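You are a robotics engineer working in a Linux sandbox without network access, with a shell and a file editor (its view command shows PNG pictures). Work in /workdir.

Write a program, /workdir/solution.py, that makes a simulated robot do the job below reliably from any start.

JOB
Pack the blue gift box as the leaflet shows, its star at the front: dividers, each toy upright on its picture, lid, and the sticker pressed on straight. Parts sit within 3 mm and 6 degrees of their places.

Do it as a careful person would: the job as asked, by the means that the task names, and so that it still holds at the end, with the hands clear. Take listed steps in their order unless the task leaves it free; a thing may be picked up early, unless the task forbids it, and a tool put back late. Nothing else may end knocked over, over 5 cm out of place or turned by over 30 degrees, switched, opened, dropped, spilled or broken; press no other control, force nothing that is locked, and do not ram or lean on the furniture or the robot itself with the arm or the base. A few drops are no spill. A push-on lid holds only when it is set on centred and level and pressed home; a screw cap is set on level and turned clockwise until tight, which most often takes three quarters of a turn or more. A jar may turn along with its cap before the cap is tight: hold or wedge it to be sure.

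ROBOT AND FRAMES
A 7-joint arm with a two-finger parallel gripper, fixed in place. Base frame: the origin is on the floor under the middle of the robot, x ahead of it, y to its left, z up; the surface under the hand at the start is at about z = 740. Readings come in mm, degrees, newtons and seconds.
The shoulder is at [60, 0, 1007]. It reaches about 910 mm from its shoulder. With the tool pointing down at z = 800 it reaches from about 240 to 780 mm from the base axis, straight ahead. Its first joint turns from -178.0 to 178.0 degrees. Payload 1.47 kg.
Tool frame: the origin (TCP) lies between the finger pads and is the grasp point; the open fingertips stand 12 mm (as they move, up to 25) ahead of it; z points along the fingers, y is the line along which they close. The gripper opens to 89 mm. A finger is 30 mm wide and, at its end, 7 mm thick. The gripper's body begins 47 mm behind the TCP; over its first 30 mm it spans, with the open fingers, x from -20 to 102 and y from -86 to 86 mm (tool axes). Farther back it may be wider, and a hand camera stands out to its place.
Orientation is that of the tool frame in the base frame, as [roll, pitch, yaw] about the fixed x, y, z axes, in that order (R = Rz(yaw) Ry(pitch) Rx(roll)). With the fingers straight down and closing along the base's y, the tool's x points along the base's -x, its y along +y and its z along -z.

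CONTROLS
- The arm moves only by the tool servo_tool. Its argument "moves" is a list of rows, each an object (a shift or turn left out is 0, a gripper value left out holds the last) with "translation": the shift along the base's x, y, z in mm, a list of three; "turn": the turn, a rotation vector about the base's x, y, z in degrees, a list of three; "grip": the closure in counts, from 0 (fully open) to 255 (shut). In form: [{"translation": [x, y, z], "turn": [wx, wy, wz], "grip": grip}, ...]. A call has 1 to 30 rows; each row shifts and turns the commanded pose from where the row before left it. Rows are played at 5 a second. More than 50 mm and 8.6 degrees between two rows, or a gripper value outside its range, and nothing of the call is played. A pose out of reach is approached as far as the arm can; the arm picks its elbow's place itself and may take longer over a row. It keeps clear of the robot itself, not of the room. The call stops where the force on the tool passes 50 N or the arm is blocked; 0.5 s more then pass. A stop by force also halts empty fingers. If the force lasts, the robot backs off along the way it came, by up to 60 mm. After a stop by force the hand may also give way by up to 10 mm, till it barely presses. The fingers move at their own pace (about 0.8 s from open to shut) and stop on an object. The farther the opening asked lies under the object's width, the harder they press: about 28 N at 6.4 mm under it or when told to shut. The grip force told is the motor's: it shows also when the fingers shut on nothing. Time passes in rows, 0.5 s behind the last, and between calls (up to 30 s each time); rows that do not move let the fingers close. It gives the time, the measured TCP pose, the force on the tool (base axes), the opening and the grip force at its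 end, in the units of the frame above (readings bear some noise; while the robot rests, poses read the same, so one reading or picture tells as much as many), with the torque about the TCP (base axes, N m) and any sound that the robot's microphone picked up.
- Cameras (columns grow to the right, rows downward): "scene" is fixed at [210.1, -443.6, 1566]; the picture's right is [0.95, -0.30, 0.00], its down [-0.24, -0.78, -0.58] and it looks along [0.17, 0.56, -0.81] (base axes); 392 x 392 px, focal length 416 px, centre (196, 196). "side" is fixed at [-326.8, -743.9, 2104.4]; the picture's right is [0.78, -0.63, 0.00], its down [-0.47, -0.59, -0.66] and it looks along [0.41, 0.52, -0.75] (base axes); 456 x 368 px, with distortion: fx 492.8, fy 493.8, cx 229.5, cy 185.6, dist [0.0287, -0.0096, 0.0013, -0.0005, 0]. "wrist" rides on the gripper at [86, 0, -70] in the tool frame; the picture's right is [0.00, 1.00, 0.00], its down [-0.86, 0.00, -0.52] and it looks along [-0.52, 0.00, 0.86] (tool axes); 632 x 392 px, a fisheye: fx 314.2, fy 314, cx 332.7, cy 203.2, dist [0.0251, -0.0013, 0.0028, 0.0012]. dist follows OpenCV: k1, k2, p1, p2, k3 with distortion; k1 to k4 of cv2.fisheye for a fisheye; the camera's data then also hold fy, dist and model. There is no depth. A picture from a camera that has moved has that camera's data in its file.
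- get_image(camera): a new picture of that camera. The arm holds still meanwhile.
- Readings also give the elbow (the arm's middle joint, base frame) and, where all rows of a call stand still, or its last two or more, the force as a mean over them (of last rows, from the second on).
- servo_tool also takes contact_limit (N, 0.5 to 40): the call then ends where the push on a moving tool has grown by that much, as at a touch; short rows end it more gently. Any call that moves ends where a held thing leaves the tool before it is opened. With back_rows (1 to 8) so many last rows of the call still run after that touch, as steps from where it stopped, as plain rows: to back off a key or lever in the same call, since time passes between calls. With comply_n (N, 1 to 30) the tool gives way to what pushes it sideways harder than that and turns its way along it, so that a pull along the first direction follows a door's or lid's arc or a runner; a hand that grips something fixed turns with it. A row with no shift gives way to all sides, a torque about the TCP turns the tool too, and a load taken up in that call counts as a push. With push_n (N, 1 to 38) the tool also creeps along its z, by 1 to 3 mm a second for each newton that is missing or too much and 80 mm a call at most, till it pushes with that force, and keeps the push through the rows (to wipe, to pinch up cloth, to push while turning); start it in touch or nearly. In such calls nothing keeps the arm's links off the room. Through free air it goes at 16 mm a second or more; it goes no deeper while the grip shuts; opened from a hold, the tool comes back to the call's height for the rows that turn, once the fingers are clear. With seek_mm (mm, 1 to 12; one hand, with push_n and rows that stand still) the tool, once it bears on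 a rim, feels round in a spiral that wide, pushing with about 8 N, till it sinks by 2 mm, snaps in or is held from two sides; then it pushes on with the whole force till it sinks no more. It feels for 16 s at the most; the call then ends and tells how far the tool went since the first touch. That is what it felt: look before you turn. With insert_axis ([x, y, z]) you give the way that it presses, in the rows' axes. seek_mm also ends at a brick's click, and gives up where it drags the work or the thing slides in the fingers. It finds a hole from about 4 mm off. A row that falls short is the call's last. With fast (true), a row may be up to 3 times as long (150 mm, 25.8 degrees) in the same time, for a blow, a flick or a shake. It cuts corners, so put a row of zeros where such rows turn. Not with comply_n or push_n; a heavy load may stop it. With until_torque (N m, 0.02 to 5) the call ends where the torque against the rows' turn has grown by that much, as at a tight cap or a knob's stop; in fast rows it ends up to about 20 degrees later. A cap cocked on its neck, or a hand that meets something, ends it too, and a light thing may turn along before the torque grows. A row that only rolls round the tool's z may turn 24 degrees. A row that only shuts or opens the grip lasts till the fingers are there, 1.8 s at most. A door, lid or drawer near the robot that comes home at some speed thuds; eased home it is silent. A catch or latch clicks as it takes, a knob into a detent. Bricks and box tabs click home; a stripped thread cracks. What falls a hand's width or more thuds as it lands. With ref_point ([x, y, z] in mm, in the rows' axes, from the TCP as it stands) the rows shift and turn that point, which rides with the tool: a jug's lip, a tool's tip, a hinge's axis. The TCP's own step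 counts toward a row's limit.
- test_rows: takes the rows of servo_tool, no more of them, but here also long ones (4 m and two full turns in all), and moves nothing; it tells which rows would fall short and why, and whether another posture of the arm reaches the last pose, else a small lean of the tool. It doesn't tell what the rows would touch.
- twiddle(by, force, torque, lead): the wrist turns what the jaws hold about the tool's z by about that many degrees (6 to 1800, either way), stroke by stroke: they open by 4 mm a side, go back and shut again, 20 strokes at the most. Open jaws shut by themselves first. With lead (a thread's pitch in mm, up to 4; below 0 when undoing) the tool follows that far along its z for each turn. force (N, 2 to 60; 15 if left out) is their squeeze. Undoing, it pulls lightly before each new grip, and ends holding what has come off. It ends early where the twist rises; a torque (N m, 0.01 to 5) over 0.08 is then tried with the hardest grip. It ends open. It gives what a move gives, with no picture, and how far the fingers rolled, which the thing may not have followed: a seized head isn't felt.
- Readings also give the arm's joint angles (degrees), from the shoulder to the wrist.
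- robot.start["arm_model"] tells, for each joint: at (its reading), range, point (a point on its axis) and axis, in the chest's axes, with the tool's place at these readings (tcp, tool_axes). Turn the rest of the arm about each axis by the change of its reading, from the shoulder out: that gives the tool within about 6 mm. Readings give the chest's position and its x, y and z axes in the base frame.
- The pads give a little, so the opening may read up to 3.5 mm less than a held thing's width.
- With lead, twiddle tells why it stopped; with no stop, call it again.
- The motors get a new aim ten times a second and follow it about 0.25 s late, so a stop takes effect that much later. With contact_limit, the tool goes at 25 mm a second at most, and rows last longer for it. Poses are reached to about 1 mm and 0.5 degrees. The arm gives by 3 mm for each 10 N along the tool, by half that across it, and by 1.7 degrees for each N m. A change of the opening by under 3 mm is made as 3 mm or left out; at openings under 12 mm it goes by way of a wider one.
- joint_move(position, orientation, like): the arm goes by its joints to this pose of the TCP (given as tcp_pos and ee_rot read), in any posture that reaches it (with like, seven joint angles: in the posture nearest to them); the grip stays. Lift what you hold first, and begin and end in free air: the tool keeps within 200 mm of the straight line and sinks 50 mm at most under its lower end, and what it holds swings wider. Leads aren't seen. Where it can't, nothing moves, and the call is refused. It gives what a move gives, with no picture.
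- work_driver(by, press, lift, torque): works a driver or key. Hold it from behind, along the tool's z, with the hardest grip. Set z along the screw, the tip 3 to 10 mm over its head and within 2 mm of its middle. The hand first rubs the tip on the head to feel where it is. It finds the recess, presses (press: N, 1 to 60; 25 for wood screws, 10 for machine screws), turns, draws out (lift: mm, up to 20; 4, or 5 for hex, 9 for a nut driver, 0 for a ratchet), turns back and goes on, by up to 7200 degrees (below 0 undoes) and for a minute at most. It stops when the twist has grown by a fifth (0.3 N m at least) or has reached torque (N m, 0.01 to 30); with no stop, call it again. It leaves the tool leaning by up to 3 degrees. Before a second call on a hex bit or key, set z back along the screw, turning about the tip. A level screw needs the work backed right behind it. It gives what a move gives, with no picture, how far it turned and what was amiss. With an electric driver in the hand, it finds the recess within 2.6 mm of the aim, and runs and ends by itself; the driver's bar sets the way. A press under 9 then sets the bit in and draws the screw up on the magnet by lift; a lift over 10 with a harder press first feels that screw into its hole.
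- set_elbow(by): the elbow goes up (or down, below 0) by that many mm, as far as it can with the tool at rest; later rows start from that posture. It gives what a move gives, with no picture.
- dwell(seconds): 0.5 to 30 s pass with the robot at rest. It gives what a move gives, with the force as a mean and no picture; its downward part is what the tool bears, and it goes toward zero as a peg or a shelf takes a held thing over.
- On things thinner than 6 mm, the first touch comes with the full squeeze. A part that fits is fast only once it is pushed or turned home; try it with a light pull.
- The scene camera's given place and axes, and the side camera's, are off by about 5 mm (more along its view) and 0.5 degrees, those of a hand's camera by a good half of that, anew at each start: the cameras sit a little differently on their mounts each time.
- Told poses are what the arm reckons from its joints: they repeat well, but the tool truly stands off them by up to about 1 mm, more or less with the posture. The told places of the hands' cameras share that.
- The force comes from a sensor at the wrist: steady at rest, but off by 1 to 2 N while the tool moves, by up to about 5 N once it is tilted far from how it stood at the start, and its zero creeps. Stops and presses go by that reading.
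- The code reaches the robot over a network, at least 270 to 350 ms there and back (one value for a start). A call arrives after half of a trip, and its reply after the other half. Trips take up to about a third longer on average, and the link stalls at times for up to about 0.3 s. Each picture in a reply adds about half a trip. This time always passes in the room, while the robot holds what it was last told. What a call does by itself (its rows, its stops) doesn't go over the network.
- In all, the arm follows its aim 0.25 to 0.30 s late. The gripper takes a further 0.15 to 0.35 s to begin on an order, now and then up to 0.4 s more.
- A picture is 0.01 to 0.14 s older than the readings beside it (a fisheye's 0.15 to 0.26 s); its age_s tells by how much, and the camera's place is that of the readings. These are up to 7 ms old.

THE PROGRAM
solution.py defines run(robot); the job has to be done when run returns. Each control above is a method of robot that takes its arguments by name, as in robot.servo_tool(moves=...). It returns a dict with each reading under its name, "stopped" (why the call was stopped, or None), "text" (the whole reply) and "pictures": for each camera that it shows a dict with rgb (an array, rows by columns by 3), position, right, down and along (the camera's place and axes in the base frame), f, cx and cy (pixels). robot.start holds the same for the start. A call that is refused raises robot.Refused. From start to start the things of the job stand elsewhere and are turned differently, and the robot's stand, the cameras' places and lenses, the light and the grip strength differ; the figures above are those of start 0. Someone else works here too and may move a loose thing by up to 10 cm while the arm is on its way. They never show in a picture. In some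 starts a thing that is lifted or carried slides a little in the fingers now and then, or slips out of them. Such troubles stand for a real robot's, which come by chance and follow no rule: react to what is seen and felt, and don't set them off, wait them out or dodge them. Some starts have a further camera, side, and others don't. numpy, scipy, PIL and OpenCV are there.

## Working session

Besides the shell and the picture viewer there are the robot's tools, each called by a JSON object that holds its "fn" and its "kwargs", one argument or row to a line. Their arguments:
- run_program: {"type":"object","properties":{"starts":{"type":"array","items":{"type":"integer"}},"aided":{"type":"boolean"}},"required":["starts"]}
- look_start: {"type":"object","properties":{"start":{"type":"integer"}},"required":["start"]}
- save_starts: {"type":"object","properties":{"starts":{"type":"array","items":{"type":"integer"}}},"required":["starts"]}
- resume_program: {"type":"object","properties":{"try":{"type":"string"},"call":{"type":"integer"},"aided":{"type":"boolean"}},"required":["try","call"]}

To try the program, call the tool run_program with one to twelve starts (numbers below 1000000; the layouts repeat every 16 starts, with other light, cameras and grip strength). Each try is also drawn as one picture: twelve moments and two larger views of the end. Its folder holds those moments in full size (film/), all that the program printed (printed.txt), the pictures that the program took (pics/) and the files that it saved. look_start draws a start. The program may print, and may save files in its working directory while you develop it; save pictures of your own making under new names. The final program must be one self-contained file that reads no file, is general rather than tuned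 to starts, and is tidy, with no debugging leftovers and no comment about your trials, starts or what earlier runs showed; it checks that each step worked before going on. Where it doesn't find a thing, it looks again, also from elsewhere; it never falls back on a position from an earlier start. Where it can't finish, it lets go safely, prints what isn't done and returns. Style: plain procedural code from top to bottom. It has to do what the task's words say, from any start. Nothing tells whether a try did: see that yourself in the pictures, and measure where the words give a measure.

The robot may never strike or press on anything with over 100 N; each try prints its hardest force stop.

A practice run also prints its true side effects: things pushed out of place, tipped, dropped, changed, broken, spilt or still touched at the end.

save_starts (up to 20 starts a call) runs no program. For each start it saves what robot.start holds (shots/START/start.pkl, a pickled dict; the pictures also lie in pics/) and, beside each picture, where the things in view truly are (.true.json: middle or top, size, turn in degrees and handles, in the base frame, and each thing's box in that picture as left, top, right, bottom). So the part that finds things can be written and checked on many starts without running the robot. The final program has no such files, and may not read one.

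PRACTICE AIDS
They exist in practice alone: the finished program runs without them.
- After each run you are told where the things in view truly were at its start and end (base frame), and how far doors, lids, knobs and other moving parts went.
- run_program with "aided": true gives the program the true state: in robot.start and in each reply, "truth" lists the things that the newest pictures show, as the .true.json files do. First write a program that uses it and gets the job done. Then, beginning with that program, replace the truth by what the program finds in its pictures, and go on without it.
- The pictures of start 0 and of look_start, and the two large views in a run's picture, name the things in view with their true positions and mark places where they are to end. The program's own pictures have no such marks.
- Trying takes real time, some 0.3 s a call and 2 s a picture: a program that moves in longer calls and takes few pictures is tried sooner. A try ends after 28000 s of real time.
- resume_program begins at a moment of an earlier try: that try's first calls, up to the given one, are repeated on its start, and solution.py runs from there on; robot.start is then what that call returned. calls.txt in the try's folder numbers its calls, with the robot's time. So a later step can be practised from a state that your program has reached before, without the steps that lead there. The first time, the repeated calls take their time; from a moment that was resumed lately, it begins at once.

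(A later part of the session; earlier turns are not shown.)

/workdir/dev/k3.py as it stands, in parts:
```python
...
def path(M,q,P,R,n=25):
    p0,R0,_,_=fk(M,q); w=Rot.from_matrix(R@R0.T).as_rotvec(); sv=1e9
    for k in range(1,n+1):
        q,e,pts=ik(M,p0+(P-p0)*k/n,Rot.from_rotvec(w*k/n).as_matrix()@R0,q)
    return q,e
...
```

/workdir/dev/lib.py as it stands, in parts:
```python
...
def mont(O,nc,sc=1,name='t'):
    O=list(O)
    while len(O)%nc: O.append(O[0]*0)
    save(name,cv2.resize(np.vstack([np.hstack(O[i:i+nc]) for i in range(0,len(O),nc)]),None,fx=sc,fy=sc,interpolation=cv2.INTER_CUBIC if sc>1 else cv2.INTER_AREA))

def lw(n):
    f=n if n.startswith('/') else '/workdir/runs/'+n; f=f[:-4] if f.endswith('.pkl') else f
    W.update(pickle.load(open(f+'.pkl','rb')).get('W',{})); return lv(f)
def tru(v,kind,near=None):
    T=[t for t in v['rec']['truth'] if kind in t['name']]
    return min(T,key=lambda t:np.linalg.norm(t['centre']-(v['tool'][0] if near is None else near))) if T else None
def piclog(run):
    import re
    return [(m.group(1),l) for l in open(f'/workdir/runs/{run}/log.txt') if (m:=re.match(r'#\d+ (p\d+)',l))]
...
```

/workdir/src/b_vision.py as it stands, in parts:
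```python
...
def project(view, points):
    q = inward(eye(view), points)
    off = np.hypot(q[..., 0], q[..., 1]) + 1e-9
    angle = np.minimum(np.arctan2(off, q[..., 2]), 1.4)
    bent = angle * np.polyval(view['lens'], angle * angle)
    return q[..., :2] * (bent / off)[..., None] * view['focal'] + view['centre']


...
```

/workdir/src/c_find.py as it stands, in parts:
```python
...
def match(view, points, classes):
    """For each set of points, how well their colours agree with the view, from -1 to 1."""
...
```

{"fn": "run_program", "kwargs": {
  "starts": [272,273,274,275],
  "aided": true
}}

```text
start 272: the program ran to its end; ended at 1139 s after 562 calls; force stops 0; side effects: none; picture: runs/051_start272/film.png
truly, at the start (base frame, mm): toy gift box middle [479.0, 163.0, 771.0], turned -89.0 degrees; long divider middle [356.0, 451.0, 763.0], turned -77.0 degrees; short divider middle [323.0, 444.0, 763.0], turned -77.0 degrees; long divider middle [423.0, 466.0, 763.0], turned -77.0 degrees; short divider middle [390.0, 459.0, 763.0], turned -77.0 degrees; wooden skittle middle [333.0, -241.0, 766.0], turned -172.0 degrees; wooden tree middle [415.0, -26.0, 766.0], turned -120.0 degrees; wooden rocket middle [562.0, -111.0, 766.0], turned -168.0 degrees; wooden bell middle [590.0, 23.0, 766.0], turned 13.0 degrees; wooden lighthouse middle [356.0, 197.0, 766.0], turned 69.0 degrees; wooden toadstool middle [279.0, 25.0, 766.0], turned -101.0 degrees; wooden drum middle [290.0, 252.0, 763.0], turned -27.0 degrees; wooden cupcake middle [349.0, 280.0, 766.0], turned -160.0 degrees; wooden tower middle [391.0, -210.0, 766.0], turned -69.0 degrees; ribboned lid middle [547.0, 405.0, 762.0], turned -90.0 degrees; gift sticker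 middle [610.0, -116.0, 816.0], turned -96.0 degrees
truly, at the end (base frame, mm): toy gift box middle [487.0, 160.0, 771.0], turned -87.0 degrees; long divider middle [511.0, 161.0, 762.0], turned -87.0 degrees; short divider middle [489.0, 132.0, 762.0], turned -177.0 degrees; long divider middle [463.0, 159.0, 762.0], turned -87.0 degrees; short divider middle [486.0, 188.0, 762.0], turned -177.0 degrees; wooden skittle middle [492.0, 102.0, 768.0], turned -172.0 degrees; wooden tree middle [537.0, 163.0, 770.0], turned -127.0 degrees; wooden rocket middle [541.0, 107.0, 770.0], turned -151.0 degrees; wooden bell middle [590.0, 23.0, 766.0], turned 13.0 degrees; wooden lighthouse middle [356.0, 197.0, 766.0], turned 69.0 degrees; wooden toadstool middle [279.0, 25.0, 766.0], turned -101.0 degrees; wooden drum middle [290.0, 252.0, 763.0], turned -27.0 degrees; wooden cupcake middle [349.0, 280.0, 766.0], turned -160.0 degrees; wooden tower middle [391.0, -210.0, 766.0], turned -69.0 degrees; ribboned lid middle [547.0, 405.0, 762.0], turned -90.0 degrees; gift sticker middle [610.0, -116.0, 816.0], turned -96.0 degrees
! 56 carry<carry<travel back divider 879 16: the held thing left the to
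T 56 the back divider slipped out of the fingers
S 95 back divider box z56 t26 e1 t26
 H c42 o16 lean26 z-1.0
  put_back 104 
DROP tree 0.94
T 285 the tree slipped out of the fingers
S 318 tree box z30 t0 e1 t0
DROP skittle 0.76
T 355 the skittle slipped out of the fingers
S 388 skittle box z30 t54 e1 t53
 H c-0 o24 lean26 z-0.2
T 394 the fingers met something at the skittle
S 429 skittle box z31 t54 e1 t54
 H c1 o24 lean26 z-0.2
T 435 the fingers met something at the skittle
S 470 skittle box z30 t54 e1 t54
 H c-2 o31 lean6 z-0.5
T 476 the fingers met something at the skittle
S 511 skittle box z30 t55 e1 t55
 H c-2 o35 lean5 z-0.6
T 517 the fingers met something at the skittle
S 552 skittle box z30 t55 e1 t55
 H c-2 o35 lean5 z-0.5
T 558 the fingers met something at the skittle
Not done: toys, lid, sticker, because the fingers met something at the skittle.
cpu 218 pics 99

start 273: the program ran to its end; ended at 1059 s after 524 calls; force stops 0; side effects: none; picture: runs/051_start273/film.png
truly, at the start (base frame, mm): toy gift box middle [442.0, 187.0, 771.0], turned -75.0 degrees; long divider middle [303.0, 417.0, 763.0], turned -95.0 degrees; short divider middle [269.0, 420.0, 763.0], turned -95.0 degrees; long divider middle [370.0, 411.0, 763.0], turned -95.0 degrees; short divider middle [337.0, 414.0, 763.0], turned -95.0 degrees; wooden skittle middle [379.0, -6.0, 766.0], turned 26.0 degrees; wooden tree middle [453.0, -229.0, 766.0], turned 25.0 degrees; wooden rocket middle [211.0, 285.0, 766.0], turned -143.0 degrees; wooden bell middle [296.0, 58.0, 766.0], turned -89.0 degrees; wooden lighthouse middle [284.0, 258.0, 766.0], turned 53.0 degrees; wooden toadstool middle [248.0, 174.0, 766.0], turned 85.0 degrees; wooden drum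 middle [302.0, -101.0, 763.0], turned -166.0 degrees; wooden cupcake middle [375.0, -146.0, 766.0], turned 30.0 degrees; wooden tower middle [519.0, 23.0, 766.0], turned -21.0 degrees; ribboned lid middle [496.0, 420.0, 762.0], turned -89.0 degrees; gift sticker middle [478.0, -115.0, 816.0], turned -75.0 degrees
truly, at the end (base frame, mm): toy gift box middle [448.0, 201.0, 771.0], turned -79.0 degrees; long divider middle [424.0, 196.0, 762.0], turned -79.0 degrees; short divider middle [454.0, 174.0, 762.0], turned -169.0 degrees; long divider middle [472.0, 206.0, 762.0], turned -79.0 degrees; short divider middle [443.0, 228.0, 762.0], turned -169.0 degrees; wooden skittle middle [488.0, 276.0, 770.0], turned 37.0 degrees; wooden tree middle [498.0, 211.0, 770.0], turned 128.0 degrees; wooden rocket middle [507.0, 156.0, 770.0], turned 165.0 degrees; wooden bell middle [296.0, 58.0, 766.0], turned -89.0 degrees; wooden lighthouse middle [284.0, 258.0, 766.0], turned 53.0 degrees; wooden toadstool middle [248.0, 174.0, 766.0], turned 85.0 degrees; wooden drum middle [302.0, -101.0, 763.0], turned -166.0 degrees; wooden cupcake middle [375.0, -146.0, 766.0], turned 30.0 degrees; wooden tower middle [519.0, 23.0, 766.0], turned -21.0 degrees; ribboned lid middle [496.0, 420.0, 762.0], turned -89.0 degrees; gift sticker middle [478.0, -115.0, 816.0], turned -75.0 degrees
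DROP rocket 0.6
T 192 the rocket slipped out of the fingers
S 225 rocket box z67 t0 e1 t0
DROP tree 0.68
T 263 the tree slipped out of the fingers
S 296 tree  z13 t102 e1 t103
 H c11 o49 lean2 z0.2
S 345 tree  z13 t102 e1 t104
 H c26 o35 lean42 z-0.5
S 395 tree  z25 t0 e2 t0
DROP skittle 0.84
T 433 the skittle slipped out of the fingers
S 466 skittle box z31 t11 e3 t0
T 475 the fingers met something at the skittle
T 487 the fingers met something at the skittle
T 499 the fingers met something at the skittle
T 509 the fingers met something at the skittle
T 521 the fingers met something at the skittle
Not done: toys, lid, sticker, because the fingers met something at the skittle.
cpu 169 pics 86

start 274: the program ran to its end; ended at 1136 s after 638 calls; force stops 0; side effects: none; picture: runs/051_start274/film.png
truly, at the start (base frame, mm): toy gift box middle [251.0, 545.0, 771.0], turned -51.0 degrees; long divider middle [14.0, 604.0, 763.0], turned -48.0 degrees; short divider middle [-11.0, 582.0, 763.0], turned -48.0 degrees; long divider middle [65.0, 650.0, 763.0], turned -48.0 degrees; short divider middle [39.0, 627.0, 763.0], turned -48.0 degrees; wooden skittle middle [481.0, 356.0, 766.0], turned 91.0 degrees; wooden tree middle [306.0, 380.0, 766.0], turned -129.0 degrees; wooden rocket middle [424.0, 163.0, 766.0], turned -35.0 degrees; wooden bell middle [421.0, 558.0, 766.0], turned -173.0 degrees; wooden lighthouse middle [311.0, 671.0, 766.0], turned -41.0 degrees; wooden toadstool middle [479.0, 261.0, 766.0], turned 160.0 degrees; wooden drum middle [376.0, 477.0, 763.0], turned -106.0 degrees; wooden cupcake middle [340.0, 301.0, 766.0], turned 135.0 degrees; wooden tower middle [510.0, 153.0, 766.0], turned 159.0 degrees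; ribboned lid middle [153.0, 749.0, 762.0], turned -48.0 degrees; gift sticker middle [517.0, 441.0, 816.0], turned -75.0 degrees
truly, at the end (base frame, mm): toy gift box middle [477.0, 236.0, 790.0], turned 90.0 degrees; long divider middle [455.0, 236.0, 775.0], turned 90.0 degrees; short divider middle [479.0, 208.0, 781.0], turned 0.0 degrees; long divider middle [502.0, 236.0, 787.0], turned 90.0 degrees; short divider middle [479.0, 264.0, 781.0], turned 0.0 degrees; wooden skittle middle [414.0, 265.0, 796.0], turned -179.0 degrees; wooden tree middle [425.0, 229.0, 776.0], turned 13.0 degrees; wooden rocket middle [433.0, 291.0, 778.0], turned 22.0 degrees; wooden bell middle [421.0, 558.0, 766.0], turned -173.0 degrees; wooden lighthouse middle [311.0, 671.0, 766.0], turned -41.0 degrees; wooden toadstool middle [534.0, 245.0, 755.0], turned 87.0 degrees; wooden drum middle [376.0, 477.0, 763.0], turned -106.0 degrees; wooden cupcake middle [340.0, 301.0, 766.0], turned 135.0 degrees; wooden tower middle [560.0, 89.0, 766.0], turned 147.0 degrees; ribboned lid middle [153.0, 749.0, 762.0], turned -48.0 degrees; gift sticker middle [517.0, 441.0, 816.0], turned -75.0 degrees
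DROP rocket 0.92
T 191 the rocket slipped out of the fingers
S 225 rocket box z30 t0 e1 t0
A rocket 6.6/6.9
DROP skittle 0.79
T 286 the skittle slipped out of the fingers
S 320 skittle box z53 t95 e1 t94
 H c-6 o44 lean47 z0.8
T 394 the box was not found
T 453 the box was not found
T 512 the box was not found
T 571 the box was not found
T 630 the box was not found
Not done: toys, lid, sticker, because the box was not found.
cpu 126 pics 143

start 275: the program ran to its end; ended at 1101 s after 512 calls; force stops 0; side effects: none; picture: runs/051_start275/film.png
truly, at the start (base frame, mm): toy gift box middle [274.0, 552.0, 771.0], turned -44.0 degrees; long divider middle [35.0, 600.0, 763.0], turned -54.0 degrees; short divider middle [8.0, 580.0, 763.0], turned -54.0 degrees; long divider middle [90.0, 640.0, 763.0], turned -54.0 degrees; short divider middle [63.0, 620.0, 763.0], turned -54.0 degrees; wooden skittle middle [88.0, 474.0, 766.0], turned -151.0 degrees; wooden tree middle [351.0, 375.0, 766.0], turned -34.0 degrees; wooden rocket middle [452.0, 528.0, 766.0], turned -142.0 degrees; wooden bell middle [353.0, 205.0, 766.0], turned -49.0 degrees; wooden lighthouse middle [502.0, 358.0, 766.0], turned -20.0 degrees; wooden toadstool middle [255.0, 393.0, 766.0], turned 73.0 degrees; wooden drum middle [288.0, 307.0, 763.0], turned 162.0 degrees; wooden cupcake middle [136.0, 429.0, 766.0], turned -145.0 degrees; wooden tower middle [451.0, 428.0, 766.0], turned -115.0 degrees; ribboned lid middle [136.0, 779.0, 762.0], turned -45.0 degrees; gift sticker middle [562.0, 447.0, 816.0], turned -44.0 degrees
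truly, at the end (base frame, mm): toy gift box middle [288.0, 564.0, 771.0], turned -44.0 degrees; long divider middle [271.0, 546.0, 762.0], turned -44.0 degrees; short divider middle [268.0, 583.0, 762.0], turned -134.0 degrees; long divider middle [305.0, 581.0, 762.0], turned -44.0 degrees; short divider middle [307.0, 545.0, 762.0], turned -134.0 degrees; wooden skittle middle [88.0, 474.0, 766.0], turned -151.0 degrees; wooden tree middle [321.0, 608.0, 769.0], turned -112.0 degrees; wooden rocket middle [362.0, 560.0, 770.0], turned -162.0 degrees; wooden bell middle [353.0, 205.0, 766.0], turned -49.0 degrees; wooden lighthouse middle [502.0, 358.0, 766.0], turned -20.0 degrees; wooden toadstool middle [255.0, 393.0, 766.0], turned 73.0 degrees; wooden drum middle [288.0, 307.0, 763.0], turned 162.0 degrees; wooden cupcake middle [136.0, 429.0, 766.0], turned -145.0 degrees; wooden tower middle [451.0, 428.0, 766.0], turned -115.0 degrees; ribboned lid middle [136.0, 779.0, 762.0], turned -45.0 degrees; gift sticker middle [562.0, 447.0, 816.0], turned -44.0 degrees
DROP rocket 0.99
T 192 the rocket slipped out of the fingers
S 225 rocket box z46 t56 e2 t56
 H c4 o29 lean13 z-0.5
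S 274 rocket  z27 t0 e2 t0
DROP tree 0.66
T 312 the tree slipped out of the fingers
S 345 tree box z31 t58 e2 t63
 H c-4 o36 lean13 z-0.5
T 351 the fingers met something at the tree
S 384 tree box z30 t61 e2 t63
 H c-5 o36 lean13 z-0.5
T 390 the fingers met something at the tree
S 423 tree box z30 t60 e1 t63
 H c-5 o36 lean30 z-0.0
T 429 the fingers met something at the tree
S 464 tree box z30 t61 e2 t63
 H c-5 o36 lean13 z-0.5
T 470 the fingers met something at the tree
S 503 tree box z30 t62 e2 t63
 H c-5 o36 lean28 z-0.0
T 509 the fingers met something at the tree
Not done: toys, lid, sticker, because the fingers met something at the tree.
cpu 209 pics 95
```

```bash
cd /workdir/dev && python3 - <<'EOF'
import glob,re
n=0;tot=0;toys=0
for d in sorted(glob.glob('/workdir/runs/0[2-5]*_start*')):
    try: P=open(d+'/printed.txt').read().split('\n'); L=open(d+'/log.txt').read().split('\n')
    except FileNotFoundError: continue
    k=sum('line_up<pack_toy' in l and l.startswith('#') for l in L); toys+=k
    for i,l in enumerate(P):
        m=re.match(r'T (\d+) the (.*) slipped',l)
        if m and not P[i-1].startswith('DROP') and 'divider' not in m[2] and m[2]!='lid':
            c=[x for x in L if x.startswith(f' #{m[1]} ')]; print(d[-12:],m[1],m[2],c[0].split('[')[0][5:],c[0].split('[')[1][:22] if c else '', '|',next((x for x in P[i+1:i+3] if x.startswith('S')),''))
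print(toys)
EOF
python3 - <<'EOF'
import sys; sys.path.insert(0,'/workdir/dev')
from lib import *
O=[]
for run,cs,kind in (('051_start272',(377,381,385,388),'skittle'),('051_start273',(455,459,463,471),'skittle'),('051_start274',(309,313,317,320),'skittle'),('051_start275',(334,338,342,345),'tree')):
    L=[(int(l[1:].split()[0]),p) for p,l in piclog(run)]
    for c in cs:
        c,p=min(L,key=lambda x:abs(x[0]-c)); v=lw(f'{run}/{p}'); t=tru(v,kind); c=project(v,np.array(t['centre'])); x0,y0=max(int(c[0])-75,0),max(int(c[1])-75,0)
        O.append(cv2.resize(v['raw'][y0:y0+150,x0:x0+150],(300,300),interpolation=cv2.INTER_CUBIC))
mont(O,4)
EOF
```

```text
031_start200 192 rocket  366s move<lift<take  316.4, 354.3, 832.1] F | 
031_start200 403 cupcake  719s swing<travel<line_up  452.2, -79.0, 981.0] F | 
031_start202 382 cupcake  722s move<lift<take  329.3, 267.7, 877.8] F | 
031_start204 229 tree  413s swing<travel<line_up  511.2, 240.3, 929.7] F | 
033_start215 351 bell  632s move<lift<take  306.5, 193.6, 885.4] F | 
035_start217 186 rocket  351s carry<travel<line_up  437.6, 190.7, 887.5] F | S 212 rocket  z13 t98 e2 t98
035_start217 328 tree  641s carry<travel<line_up  552.3, 183.5, 892.5] F | S 354 tree box z31 t0 e1 t0
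035_start218 186 rocket  374s carry<travel<line_up  334.6, 563.5, 890.5] F | 
036_start222 566 cupcake  1059s carry<travel<survey  421.9, 423.6, 1054.8]  | 
036_start224 429 drum  785s move<sink<settle_toy  432.4, 214.7, 814.2] F | S 517 drum box z32 t8 e6 t0
036_start225 251 toadstool  471s carry<travel<line_up  457.7, 140.6, 891.4] F | 
037_start222 365 tower  709s move<lift<take  201.0, 388.8, 835.0] F | S 393 tower  z26 t0 e1 t0
049_start267 288 tree  524s carry<carry<travel  369.9, 271.3, 886.3] F | S 322 tree  z14 t101 e1 t103
049_start267 335 tree  628s move<sink<set_down  397.5, 240.1, 815.9] F | S 370 tree  z13 t102 e1 t103
049_start267 482 toadstool  936s move<sink<pack_toy  300.7, 547.5, 821.6] F | S 515 toadstool box z35 t20 e4 t4
049_start267 1017 cupcake 7 2019s move<sink<set_down  395.6, 239.4, 792.7] F | S 1052 cupcake  z27 t0 e1 t0
050_start268 645 tower  1251s carry<carry<travel  442.9, 100.0, 893.5] F | S 679 tower  z27 t0 e0 t0
227
```

View /workdir/v/t.png

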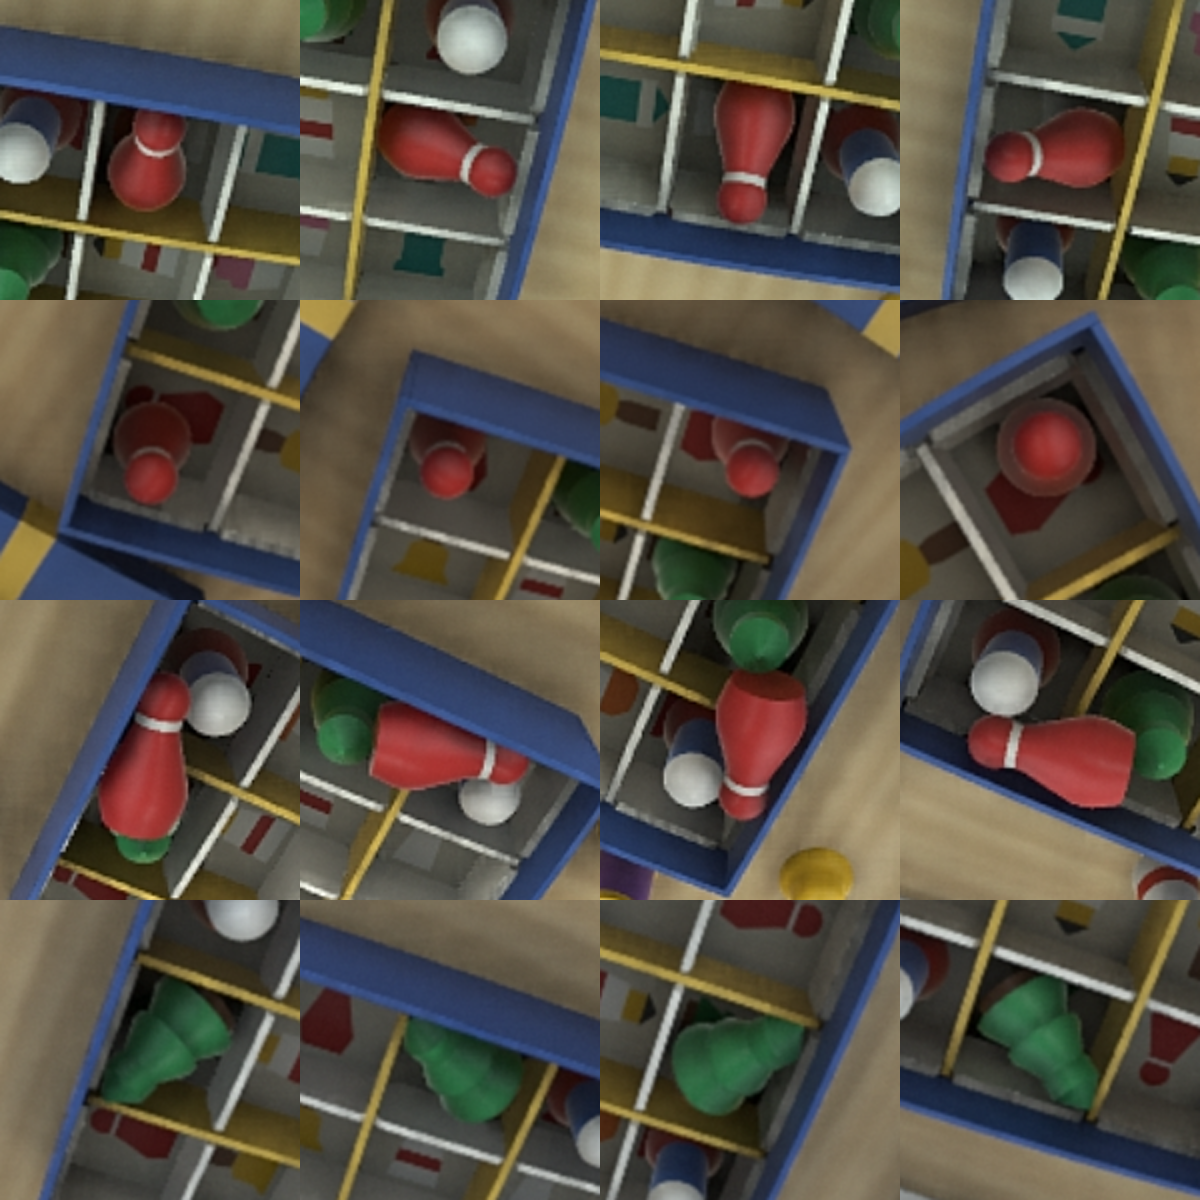

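```bash
cd /workdir; ls; cat mk.sh; wc -l src/*; cat src/a_head.py src/e_plan.py
```

```text
__pycache__
common_x.py
dev
ex1.py
ex2.py
ex3.py
ex4.py
ex5.py
ex6.py
ex7.py
final_fallback1.py
final_fallback2.py
mk.sh
mont.py
pics
runs
shots
solution.py
src
src_bak1
src_bak2
src_bak3
src_bak4
src_bak5
start0
truth_tab.py
v
#!/bin/bash
cd /workdir; cat src/{a_head,b_vision,c_find,c_loose,d_move,e_plan,e_steps,f_mend,f_main}.py "$@" > solution.py; python3 -m py_compile solution.py; wc -l solution.py
   83 src/a_head.py
  357 src/b_vision.py
  237 src/c_find.py
  145 src/c_loose.py
  146 src/d_move.py
  146 src/e_plan.py
  490 src/e_steps.py
   40 src/f_main.py
  190 src/f_mend.py
 1834 total
"""Packs the blue gift box: dividers, nine toys, lid and sticker.

Everything is found with the wrist camera. Lengths are in mm and angles in degrees.
A pose is a pair (place, axes) in the base frame.
"""
from functools import partial
from itertools import product

import cv2
import numpy as np
from scipy.optimize import linear_sum_assignment
from scipy.spatial.transform import Rotation

UP = np.array([0.0, 0.0, 1.0])
SHOULDER = np.array([60.0, 0.0, 1007.0])
CAMERA = np.array([86.2, 0.0, -70.25]), Rotation.from_euler('ZX', [90, -31.15], True).as_matrix()

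# Colour classes: log(R/G), log(G/B) and log brightness against the table, then their spreads.
COLOURS = {
    'wood': (0.12, 0.27, 0.0, 0.04, 0.06, 0.35),
    'white': (0.0, 0.07, 0.25, 0.04, 0.07, 0.4),
    'dark': (-0.05, -0.05, -1.05, 0.07, 0.09, 0.35),
    'blue': (-0.26, -0.5, -0.45, 0.13, 0.15, 0.5),
    'yellow': (0.19, 1.0, 0.0, 0.06, 0.35, 0.45),
    'red': (0.98, 0.12, -0.5, 0.25, 0.12, 0.5),
    'green': (-0.65, 0.5, -0.5, 0.2, 0.12, 0.5),
    'teal': (-0.7, 0.02, -0.3, 0.25, 0.09, 0.5),
    'purple': (0.32, -0.44, -0.45, 0.09, 0.14, 0.4),
    'pink': (0.46, -0.2, 0.05, 0.12, 0.08, 0.4),
    'orange': (0.58, 0.72, -0.1, 0.1, 0.18, 0.4),
    'brown': (0.31, 0.35, -0.55, 0.06, 0.12, 0.35),
}
CLASS = {name: k for k, name in enumerate(COLOURS)}

# Toys are turned shapes: (height, radius) along the outline and (upper height, colour) of the bands.
TOYS = {
    'skittle': ([(0, 11.8), (11, 15), (30.5, 7.5), (38, 7), (40, 8.2), (44, 8.7), (47.5, 7.8), (50, 5.4), (53, 1)],
                [(35, 'red'), (38.5, 'white'), (54, 'red')]),
    'tree': ([(0, 13.6), (6, 13.6), (6.1, 18), (20, 10.5), (21.5, 14.5), (34, 8.3), (36, 9), (45, 9), (53, 0.5)],
             [(6, 'brown'), (54, 'green')]),
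    'rocket': ([(0, 17), (13, 11), (42, 11), (48, 7), (53, 1)],
               [(13, 'red'), (42, 'blue'), (54, 'white')]),
    'bell': ([(0, 18.5), (8, 13.5), (22, 11.5), (27, 6), (29, 5), (37, 6.3), (47, 6.3), (51, 3)],
             [(29, 'yellow'), (54, 'brown')]),
    'lighthouse': ([(0, 16), (35, 11), (35.1, 8.7), (45, 8.7), (45.1, 9.7), (52.5, 0.5)],
                   [(11.5, 'white'), (19.5, 'red'), (35.1, 'white'), (45, 'yellow'), (54, 'dark')]),
    'toadstool': ([(0, 12.5), (33, 8), (33.1, 16), (40, 16), (48.5, 8), (52, 1)],
                  [(33, 'white'), (54, 'orange')]),
    'drum': ([(0, 16), (5.5, 16), (5.6, 14.3), (40.5, 14.3), (40.6, 16), (45.3, 16), (45.4, 13.5), (46.3, 13.5)],
             [(5.5, 'yellow'), (40.5, 'purple'), (45.4, 'yellow'), (54, 'white')]),
    'cupcake': ([(0, 12), (19.5, 16.5), (19.6, 17.3), (29.5, 16.7), (31, 12), (41, 10.5), (43.5, 4), (47, 4.8), (52.5, 1)],
                [(19.5, 'white'), (44, 'pink'), (54, 'red')]),
    'tower': ([(0, 15.3), (6, 15.3), (8, 11.5), (36, 11.5), (36.1, 14), (45, 14), (45.1, 11), (53, 0.5)],
              [(36, 'teal'), (45.1, 'white'), (54, 'teal')]),
}
# Dividers: length, colour, and place in the box (x, y, yaw).
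DIVIDERS = {'back divider': (169, 'white', (0, 24.75, 0)), 'front divider': (169, 'white', (0, -24.75, 0)),
            'right divider': (151, 'yellow', (27.75, 0, 90)), 'left divider': (151, 'yellow', (-27.75, 0, 90))}
CELLS = [(x, y) for y in (49.5, 0, -49.5) for x in (55.5, 0, -55.5)]
# How far above a toy's foot the fingertips take it.
GRIP_HEIGHT = {'drum': 41.0, 'tower': 40.0, 'toadstool': 38.0}
STICKER_HEIGHT = 75.5
# Half the length and width of the ground that things cover.
FOOTPRINTS = {'box': (88, 79), 'lid': (92, 83), 'sticker': (20, 20), 'leaflet': (200, 150), **dict.fromkeys(DIVIDERS, (90, 8))}

# Spreads of a fit (shift and turn in the thing's own axes) for a thing that stands on something level.
STANDING = (15, 15, 0, 0, 0, 8)
# How far the hand can pitch before more than its fingertips touch the table.
PITCHES = (-55, 47)

W = {'table': 740.0, 'mount': np.zeros(6), 'wood': np.array([150.0, 132.0, 100.0]),
     'seen': {}, 'home': {}, 'fallen': set(), 'failed': [], 'closed': False, 'miss': np.zeros(3)}
ARM = {}
LOAD = {}


class Trouble(Exception):
    """A step did not work out."""


def require(fine, trouble):
    if not fine:
        raise Trouble(trouble)


# ---------------------------------------------------------------- choosing a hold

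def obstacles(kind, near):
    """Points on what stands about a place, apart from the thing of this kind, from its upper outlines down."""
    ring = np.array([about_z(angle)[:, 0] * 15 for angle in range(0, 360, 20)]) + 24 * UP
    shapes = {'box': np.vstack([frame_marks(88, 79), frame_marks(85, 76)]) + 62 * UP,
              'lid': np.vstack([frame_marks(45, 10) + 44 * UP, grid(range(-91, 92, 13), range(-81, 82, 9), (22,))]),
              'sticker': np.vstack([frame_marks(22, 28), grid(range(-56, 57, 14), range(-3, 108, 11))]),
              'leaflet': np.vstack([grid(range(-230, 231, 20), (0.3 * z - 150,), (z,)) for z in range(50, 301, 50)])}
    shapes.update({name: grid(np.linspace(-length / 2, length / 2, 40), (0,)) for name, (length, _, _) in DIVIDERS.items()})
    rack = grid(range(-48, 49, 12), (-17, -6, 6, 17), (-23,))
    tops = np.vstack([outward(pose, shapes.get(name, ring)) for name, pose in W['seen'].items() if name != kind]
                     + [outward(pose, rack) for name, pose in W['home'].items() if name in DIVIDERS])
    points = np.vstack([tops - drop * UP for drop in range(0, 60, 12)])
    points = points[points[:, 2] > W['table'] + 4]
    return points[np.argsort(np.linalg.norm((points - near)[:, :2], axis=1))[:3000]]


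def clearance(tool, opening, points):
    """How far the hand at a pose stays from the points; below zero where they are in its way."""
    x, y, z = inward(tool, points).T
    tip, half = tip_reach(opening), opening / 2
    parts = ((0, 15, half + 7, tip), (0, 15, half + 11.5, tip - 17), (0, 16, half + 17, tip - 38), (0, 18, half + 28, tip - 48),
             (41, 61, 60 + 0.6 * half, -47), (0, 46, 46, -77))
    gaps = np.array([[abs(x - middle) - long, abs(y) - wide, z - front] for middle, long, wide, front in parts])
    return (np.linalg.norm(np.maximum(gaps, 0), axis=1) + np.minimum(gaps.max(1), 0)).min()


def awkwardness(tool, opening, around):
    """What speaks against a tool pose: things near the hand, the limits of the arm, and grasps that failed there."""
    gap = clearance(tool, opening, around)
    strain = max(205 - stretch(tool), stretch(raised(tool, 30)) - 638, 0)
    twist = max(abs(roll(tool)) - 150 + (180 - tilt(tool)) / 1.5, 0)
    failures = sum(abs(place - tool[0]).max() < 12 and abs(axes - tool[1]).max() < 0.3 for place, axes in W['failed'])
    return (max(12 - gap, 0) ** 2 + 50 * max(1.5 - gap, 0) + 3 * strain + strain ** 2 / 3 + 20 * twist
            + abs(roll(tool)) / 30 + 80 * failures)


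def steep_enough(axes):
    return axes[2, 2] < -0.56 and PITCHES[0] <= -np.degrees(np.arcsin(axes[2, 0])) <= PITCHES[1]


def backed(tool, distance):
    """The tool pose a distance higher up, in the plane between the fingers."""
    return tool[0] + distance * unit(UP - tool[1][:, 1] * tool[1][2, 1]), tool[1]


def tip_height(tool, opening):
    """The height of the fingertips' lowest corner."""
    return outward(tool, grid((-15, 15), (-opening / 2 - 7, opening / 2 + 7), (tip_reach(opening),)))[:, 2].min()


def kept_above(tool, opening, level):
    return backed(tool, max(level - tip_height(tool, opening), 0) / np.sqrt(1 - tool[1][2, 1] ** 2))


def bite(tool, width, points):
    """How far inside the outline of the pads the deepest of these points lies."""
    x, _, z = inward(tool, points).T
    return np.minimum(15 - abs(x), tip_reach(width) - z).max()


def toy_width(kind, low, high):
    return 2 * np.interp(np.arange(low, high), *np.array(TOYS[kind][0]).T, right=0).max()


def toy_grasp(kind, pose):
    """The grasp of a standing toy, and its opening, that keeps the hand clear of the neighbours and the arm at ease."""
    height = GRIP_HEIGHT.get(kind, 37.5)
    tips, width = pose[0] + (height - 26) * UP, toy_width(kind, height, 52)
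    around = obstacles(kind, tips)
    around = around[(around[:, 2] > tips[2] - 15) & (np.linalg.norm(around - tips, axis=1) < 220)]
    around = np.vstack([around, tips - 100 * UP])
    front = heading(W['seen']['box'][1][:, 0])
    options = []
    for yaw, pitch, lean in product(range(0, 360, 15), (0, -7, 7, -14, 14, -21, 21, -28), (0, -6, 6)):
        axes = pointing(front + yaw, pitch) @ turn([lean, 0, 0])
        for spare, aside in product((14, 8), (0, -6, 6) if within_box(tips) and yaw % 90 == 0 else (0,)):
            grasp = tips_at(tips + aside * pointing(front + yaw)[:, 0], axes, width)
            cost = awkwardness(grasp, width + spare, around) + abs(pitch) + 20 * abs(lean) - 5 * spare + 5 * abs(aside)
            options.append(((grasp, width + spare), -cost))
    return ranked(options)[0][0]


def toy_holds(kind, pose):
    """The ways to take a toy that lies or leans, across its axis or from end to end: (path, opening, toy's pose, cost)."""
    pose = pose[0], about_z(heading(pose[1][:, 2])) @ turn([0, tilt(pose), 0])
    level = toy_foot(kind, pose) + 1
    for height, spin, slant in product((42, 26, 11), range(0, 360, 15), range(-180, 180, 10)):
        axes = pose[1] @ pointing(spin, slant)
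        if steep_enough(axes) and (height - 26) * np.cos(np.radians(slant)) > -3:
            width, core = toy_width(kind, height - 12, height + 12), outward(pose, grid((0,), (0,), height - np.r_[20:33:2]))
            stands = PITCHES[0] - 10 < slant < PITCHES[1] + 10
            for depth, spare in product((6, 12), (7, 14)):
                tool = kept_above(tips_at(core[3] + depth * axes[:, 2], axes, width), width + spare, level)
                depth = bite(tool, width, core)
                if depth > 3.5:
                    cost = 100 * (not stands) + max(abs(slant) - 50, 0) / 4 + 15 * (height != 42) - 4 * min(depth, 8) - 3 * spare
                    yield [backed(tool, 45), tool], width + spare, turned(pose, spin * UP), cost + (180 - tilt(tool)) / 4
    length = TOYS[kind][0][-1][0]
    middle = outward(pose, (0, 0, length / 2 - 26))
    for spin, side, aside in product(range(0, 360, 10), (90, -90), (0, -8, 8)):
        axes = pose[1] @ about_z(spin) @ turn([side, 0, 0])
        if steep_enough(axes):
            tool = kept_above(tips_at(middle + axes @ [aside, 0, 9], axes, length), length + 10, level)
            if bite(tool, length, outward(pose, [(0, 0, length - 26)])) > 4:
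                yield [backed(tool, 45), tool], length + 10, pose, 120 + abs(aside) + (180 - tilt(tool)) / 4


def scoop(edge, along, twist, side, pitch):
    """The path on which the fingers get a divider's edge between them and raise it by twist; and that edge's pose then."""
    risen = compose(turned(nudged(edge, -36 * np.eye(6)[2]), [twist, 0, 0]), (36 * UP, np.eye(3)))
    axes = risen[1] @ pointing(side, pitch)
    entry = tips_at(outward(edge, (along, 0, 0)) - risen[1] @ [0, 0.13 * twist, 11], axes, 3)
    return [(entry[0] + 35 * risen[1][:, 2], axes), entry, tips_at(outward(risen, (along, 0, -12)), axes, 3)], risen


def divider_holds(kind, pose):
    """The ways to take a divider, by its faces at either edge or across its width: (path, opening, its pose, cost)."""
    for along, side, pitch in product(np.linspace(-1, 1, 7) * (DIVIDERS[kind][0] / 2 - 10), (0, 180), range(-45, 46, 15)):
        cost = abs(along) / 2 + abs(pitch) / 2
        for upper, twist in product((True, False), range(-45, 46, 15)):
            edge = pose if upper else other_edge(pose)
            path, risen = scoop(edge, along, twist, side, pitch)
            opening = 16 + abs(twist) / 4.5
            if steep_enough(path[1][1]) and tilt(risen) <= tilt(edge) + 1 and tip_height(path[1], opening) > W['table'] + 1:
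                yield path, opening, risen if upper else other_edge(risen), cost + abs(twist) * (0.5 + abs(along) / 45) + 200 * (not upper)
        for face, twist in product((90, -90), range(-20, 21, 10)):
            axes = pose[1] @ turn([face + twist, 0, 0]) @ pointing(side, pitch)
            if steep_enough(axes):
                tips = outward(pose, (along, 0, -18)) + (1.5 + 0.32 * abs(twist)) * axes[:, 2]
                tool = kept_above(tips_at(tips, axes, 36), 40, W['table'] - 0.3)
                edges = [outward(pose, grid(along + np.r_[-15:16:3], (0,), (z,))) for z in (0, -36)]
                if min(bite(tool, 36, points) for points in edges) > 0.5:
                    deeper = kept_above(backed(tool, -3.5), 40, W['table'] - 0.3)
                    yield [backed(tool, 30), tool, deeper], 46, pose, cost + 70 + 3 * abs(twist) + abs(pitch)


def best_hold(kind, holds, around):
    """Of the holds, the one that suits hand and arm best: (path, opening, the thing's pose, clearance)."""
    rated = [((path, opening, pose, clearance(path[1], opening, around)), -cost - awkwardness(path[1], opening, around))
             for path, opening, pose, cost in holds]
    require(rated, f'the {kind} lies where the hand cannot take it')
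    return ranked(rated)[0][0]
```

```bash
cd /workdir; cat src/f_mend.py src/f_main.py
```

```text
# ---------------------------------------------------------------- putting right what has fallen

def likely_places(views, kind):
    """Where to look for a fallen thing: where the views show its colours, where it has been, and in the box."""
    leaflet = [(W['seen']['leaflet'], FOOTPRINTS['leaflet'])]
    places = [pose[0] for pose, _ in scan(views, kind, 6 if kind in TOYS else 2, leaflet)]
    places += [poses[kind][0] for poses in (W['seen'], W['home']) if kind in poses]
    if kind in TOYS:
        others = [pose[0] for name, pose in W['seen'].items() if name in TOYS and name != kind]
        cells = outward(W['seen']['box'], [(x, y, 30) for x, y in CELLS])
        return places + [cell for cell in cells if all(np.linalg.norm(cell - other) > 20 for other in others)]
    return places + [W['seen']['box'][0]]


def search(robot, kind):
    """Finds a toy, a divider or the lid, however it lies."""
    sure, enough = (0.42, 0.2) if kind in TOYS else (0.55, 0.28)
    found = []
    for views in outlooks(robot, kind):
        tried = []
        for guess, score in ranked(any_pose(views, kind, place) for place in likely_places(views, kind)):
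            new = all(np.linalg.norm(guess[0] - place) > 20 for place in tried)
            if new and len(tried) < 3 and score > 0.12:
                tried.append(guess[0])
                found = ranked(found + [any_pose(views_about(robot, guess[0], 240), kind, guess[0])])
                if found[0][1] > sure:
                    return found[0][0]
    require(found and found[0][1] > enough, f'the {kind} was not found')
    return found[0][0]


def set_down(robot, tool, wider, asides=(0,)):
    """Carries the load to a tool pose, lowers it until it bears and opens the fingers. It feels for a slot to the sides."""
    travel(robot, raised(tool, 85))
    move(robot, raised(tool, 60))
    for aside in asides:
        aim = outward(tool, (0, aside, 0)), tool[1]
        if aside:
            follow(robot, [raised(ARM['aim'], 4), raised(aim, ARM['aim'][0][2] + 4 - aim[0][2])], 3)
        if sink(robot, aim) < 6:
            break
    W['seen'][LOAD['kind']] = compose(ARM['aim'], LOAD['held'])
    LOAD.clear()
    grip(robot, ARM['width'] + wider)


def put_back(robot):
    """Returns the load to where it stood at first."""
    home = W['home'][LOAD['kind']]
    around = obstacles(LOAD['kind'], home[0])
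    tools = [compose(turned(home, yaw * UP), inverse(LOAD['held'])) for yaw in (0, 180)]
    tool = min(tools, key=lambda one: awkwardness(one, 0, around[around[:, 2] > home[0][2] + 5]))
    set_down(robot, tool, 12, (0, 1, -1, 6.5) if LOAD['kind'] in DIVIDERS else (0,))
    let_go(robot, 0)


def toy_rest(kind):
    """The tool pose that stands the held toy on a free spot, or else lays it there so that the next hold can."""
    held, opening = LOAD['held'], ARM['width'] + 16
    slopes = {pitch: tilt(compose((UP, pointing(0, pitch)), held)) for pitch in range(PITCHES[0], PITCHES[1] + 1)}
    stands = min(slopes.values()) < 12
    pitch = min(slopes, key=lambda pitch: abs(slopes[pitch] - 90 * (not stands)) + abs(pitch) / 20)
    homes = np.array([pose[0] for name, pose in W['home'].items() if name in TOYS])
    options = []
    for spot in np.unique((homes[:, None] + homes).reshape(-1, 3) / 2, axis=0):
        around = obstacles(kind, spot)
        crowding = max(60 - np.linalg.norm((around[0] - spot)[:2]), 0) ** 2 / 3
        for yaw in range(0, 360, 30):
            toy = spot, pointing(yaw, pitch) @ held[1]
            tool = compose(raised(toy, W['table'] - toy_foot(kind, toy)), inverse(held))
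            tool = kept_above(tool, opening, W['table'])
            cost = awkwardness(tool, opening, around) + crowding + np.linalg.norm(spot - np.median(homes, 0)) / 5
            if not stands:
                cost += min(awkwardness(tips_at(spot - 16 * UP, pointing(heading(toy[1][:, 2]) + side, lean), 30), 40, around)
                            for side, lean in ((0, -45), (180, 45)))
            options.append((tool, -cost))
    return ranked(options)[0][0]


def right_toy(robot, kind, pose):
    """Takes a toy one step toward standing. True where it stands."""
    floor = W['table'] + 4 * within_box(pose[0])
    pose = (pose[0], np.eye(3)) if tilt(pose) < 22 else pose
    gap = toy_foot(kind, pose) - floor
    W['seen'][kind] = pose = raised(pose, -gap * (gap < 5))
    if tilt(pose) > 0:
        path, opening, pose, _ = best_hold(kind, toy_holds(kind, pose), obstacles(kind, pose[0]))
        open_to(robot, opening)
        take(robot, kind, pose, path, 6)
        set_down(robot, toy_rest(kind), 16)
        let_go(robot, 0)
    return tilt(pose) == 0


def drag(robot, kind, pose):
    """Drags a lying divider lengthwise under the fingertips. False, with nothing done, where that makes no room for a hold."""
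    around, way = obstacles(kind, pose[0]), unit(pose[1][:, 0] * [1, 1, 0])
    middle = outward(pose, (0, 0, -18))

    def in_the_way(distance):
        return (abs((around - middle - distance * way) @ pose[1]) < (DIVIDERS[kind][0] / 2, 30, 12)).all(1).sum()

    options = []
    for distance in (-81, -54, -27, 27, 54, 81):
        path, opening, _, gap = best_hold(kind, divider_holds(kind, (pose[0] + distance * way, pose[1])), around)
        tools = [tips_at(middle + along * way, pointing(easy_yaw(middle, heading(way))), 0) for along in (0, distance)]
        if in_the_way(distance) <= in_the_way(0) and min(gap, *(clearance(tool, 0, around) for tool in tools)) > 1:
            options.append((tools, -awkwardness(path[1], opening, around) - abs(distance)))
    if options:
        start, finish = ranked(options)[0][0]
        open_to(robot, 0)
        travel(robot, raised(start, 80))
        move(robot, raised(start, 25))
        sink(robot, start)
        move(robot, (ARM['aim'][0] + finish[0] - start[0], start[1]), 3, push_n=4)
        lift(robot, 80)
    return bool(options)


def lay_on_rim(robot, kind):
    """Lays the held divider across a corner of the box's rim, where a finger can get under its inner edge."""
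    by_faces = ARM['width'] < 10
    held = other_edge(LOAD['held']) if by_faces else LOAD['held']
    around = obstacles(kind, W['seen']['box'][0])
    options = []
    for x, y, face in product((-1, 1), repeat=3):
        inside = unit(np.array([-x, -y, 0.0]))
        rest = compose(W['seen']['box'], ([85 * x, 76 * y, 63.5] + 66 * inside,
                                          np.array([np.cross(face * UP, inside), face * UP, inside]).T))
        scoops = [scoop(rest, 0, -45 * face, side, 0) for side in (0, 180)]
        (_, entry, shut), risen = scoops[0]
        tool = compose(risen if by_faces else rest, inverse(held))
        cost = awkwardness(raised(tool, 20), 26, around) + min(awkwardness(path[1], 26, around) for path, _ in scoops)
        options.append(((tool, entry[0] - shut[0], risen[1][:, 2]), -cost - 1e6 * (tilt(tool) < 110)))
    tool, down, out = ranked(options)[0][0]
    set_down(robot, tool, 23 if by_faces else 10)
    if by_faces:
        follow(robot, [(tool[0] + down, tool[1]), (tool[0] + down + 35 * out, tool[1])], 3, contact_limit=8)
    let_go(robot, 0)


def right_divider(robot, kind, pose):
    """Takes a divider one step toward standing where the hand can take it in the usual way. True where it does."""
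    around, middle = obstacles(kind, pose[0]), outward(pose, (0, 0, -18))
    if middle[2] < W['table'] + 5:
        flat = about_z(heading(pose[1][:, 0])) @ turn([90 * np.sign(pose[1][2, 1]), 0, 0])
        pose = upright(*middle[:2], 1.5)[0] + 18 * flat[:, 2], flat
    if tilt(pose) < 6 and abs(pose[1][2, 0]) < 0.03 and clearance(divider_grasp(pose), 20, around) > 2:
        W['seen'][kind] = pose[0], about_z(heading(pose[1][:, 0]))
        return True
    path, opening, gripped, gap = best_hold(kind, divider_holds(kind, pose), around)
    if gap < 1.5 and abs(tilt(pose) - 90) < 40 and not within_box(middle) and drag(robot, kind, pose):
        return False
    open_to(robot, opening)
    take(robot, kind, gripped, path, 1.5)
    if ARM['width'] < 10 and LOAD['held'][1][2, 2] < 0:
        put_back(robot)
        return True
    lay_on_rim(robot, kind)
    return False


def right_lid(robot, kind, pose):
    """Sets the lid back on the table, unless it lies there."""
    if tilt(pose) < 3 and pose[0][2] < W['table'] + 4:
        W['seen'][kind] = upright(*pose[0][:2], 0, heading(pose[1][:, 0]))
        return True
    require(tilt(pose) < 50, 'the lid lies where the hand cannot take it')
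    on_lid = compose(inverse(W['home'][kind]), lid_grasp(W['home'][kind]))
    grasp = min((compose(turned(pose, yaw * UP), on_lid) for yaw in (0, 180)), key=lambda tool: abs(roll(tool)))
    open_to(robot, 40)
    take(robot, kind, pose, [backed(grasp, 28), grasp], 12)
    put_back(robot)
    return True


def recover(robot, kind):
    """Finds a thing that no longer stands where it stood, and works on it until it stands. Gives its pose."""
    step = right_toy if kind in TOYS else right_divider if kind in DIVIDERS else right_lid
    W['fallen'].add(kind)
    for _ in range(6):
        if kind != 'lid':
            find_box(robot)
        W['seen'][kind] = search(robot, kind)
        if step(robot, kind, W['seen'][kind]):
            W['fallen'].remove(kind)
            return W['seen'][kind]
    raise Trouble(f'the {kind} could not be put right')


# ---------------------------------------------------------------- the job

def persist(robot, step, *arguments):
    """Does a step. Where it goes wrong, frees the hand and tries again."""
    for left in range(5, -1, -1):
        try:
            return step(robot, *arguments)
        except (Trouble, ValueError, robot.Refused):
            try:
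                free_hand(robot)
            except Trouble:
                let_go(robot, 10)
            if not left:
                raise


def run(robot):
    note(robot.start)
    to_do = ['dividers', 'toys', 'lid', 'sticker']
    try:
        persist(robot, study_table)
        for kind in DIVIDERS:
            persist(robot, fit_divider, kind)
        to_do.remove('dividers')
        # The second round finds any toy that was pushed off its picture in the meantime.
        for kind in 2 * list(W['cells']):
            persist(robot, pack_toy, kind)
        to_do.remove('toys')
        persist(robot, close_lid)
        persist(robot, press_lid)
        to_do.remove('lid')
        persist(robot, lay_sticker)
        require(persist(robot, press_sticker), 'the sticker is not straight on its place')
        print('The gift box is packed.')
    except (Trouble, ValueError, robot.Refused) as trouble:
        if LOAD:
            let_go(robot, 30)
        print(f'Not done: {", ".join(to_do)}, because {trouble}.')
```

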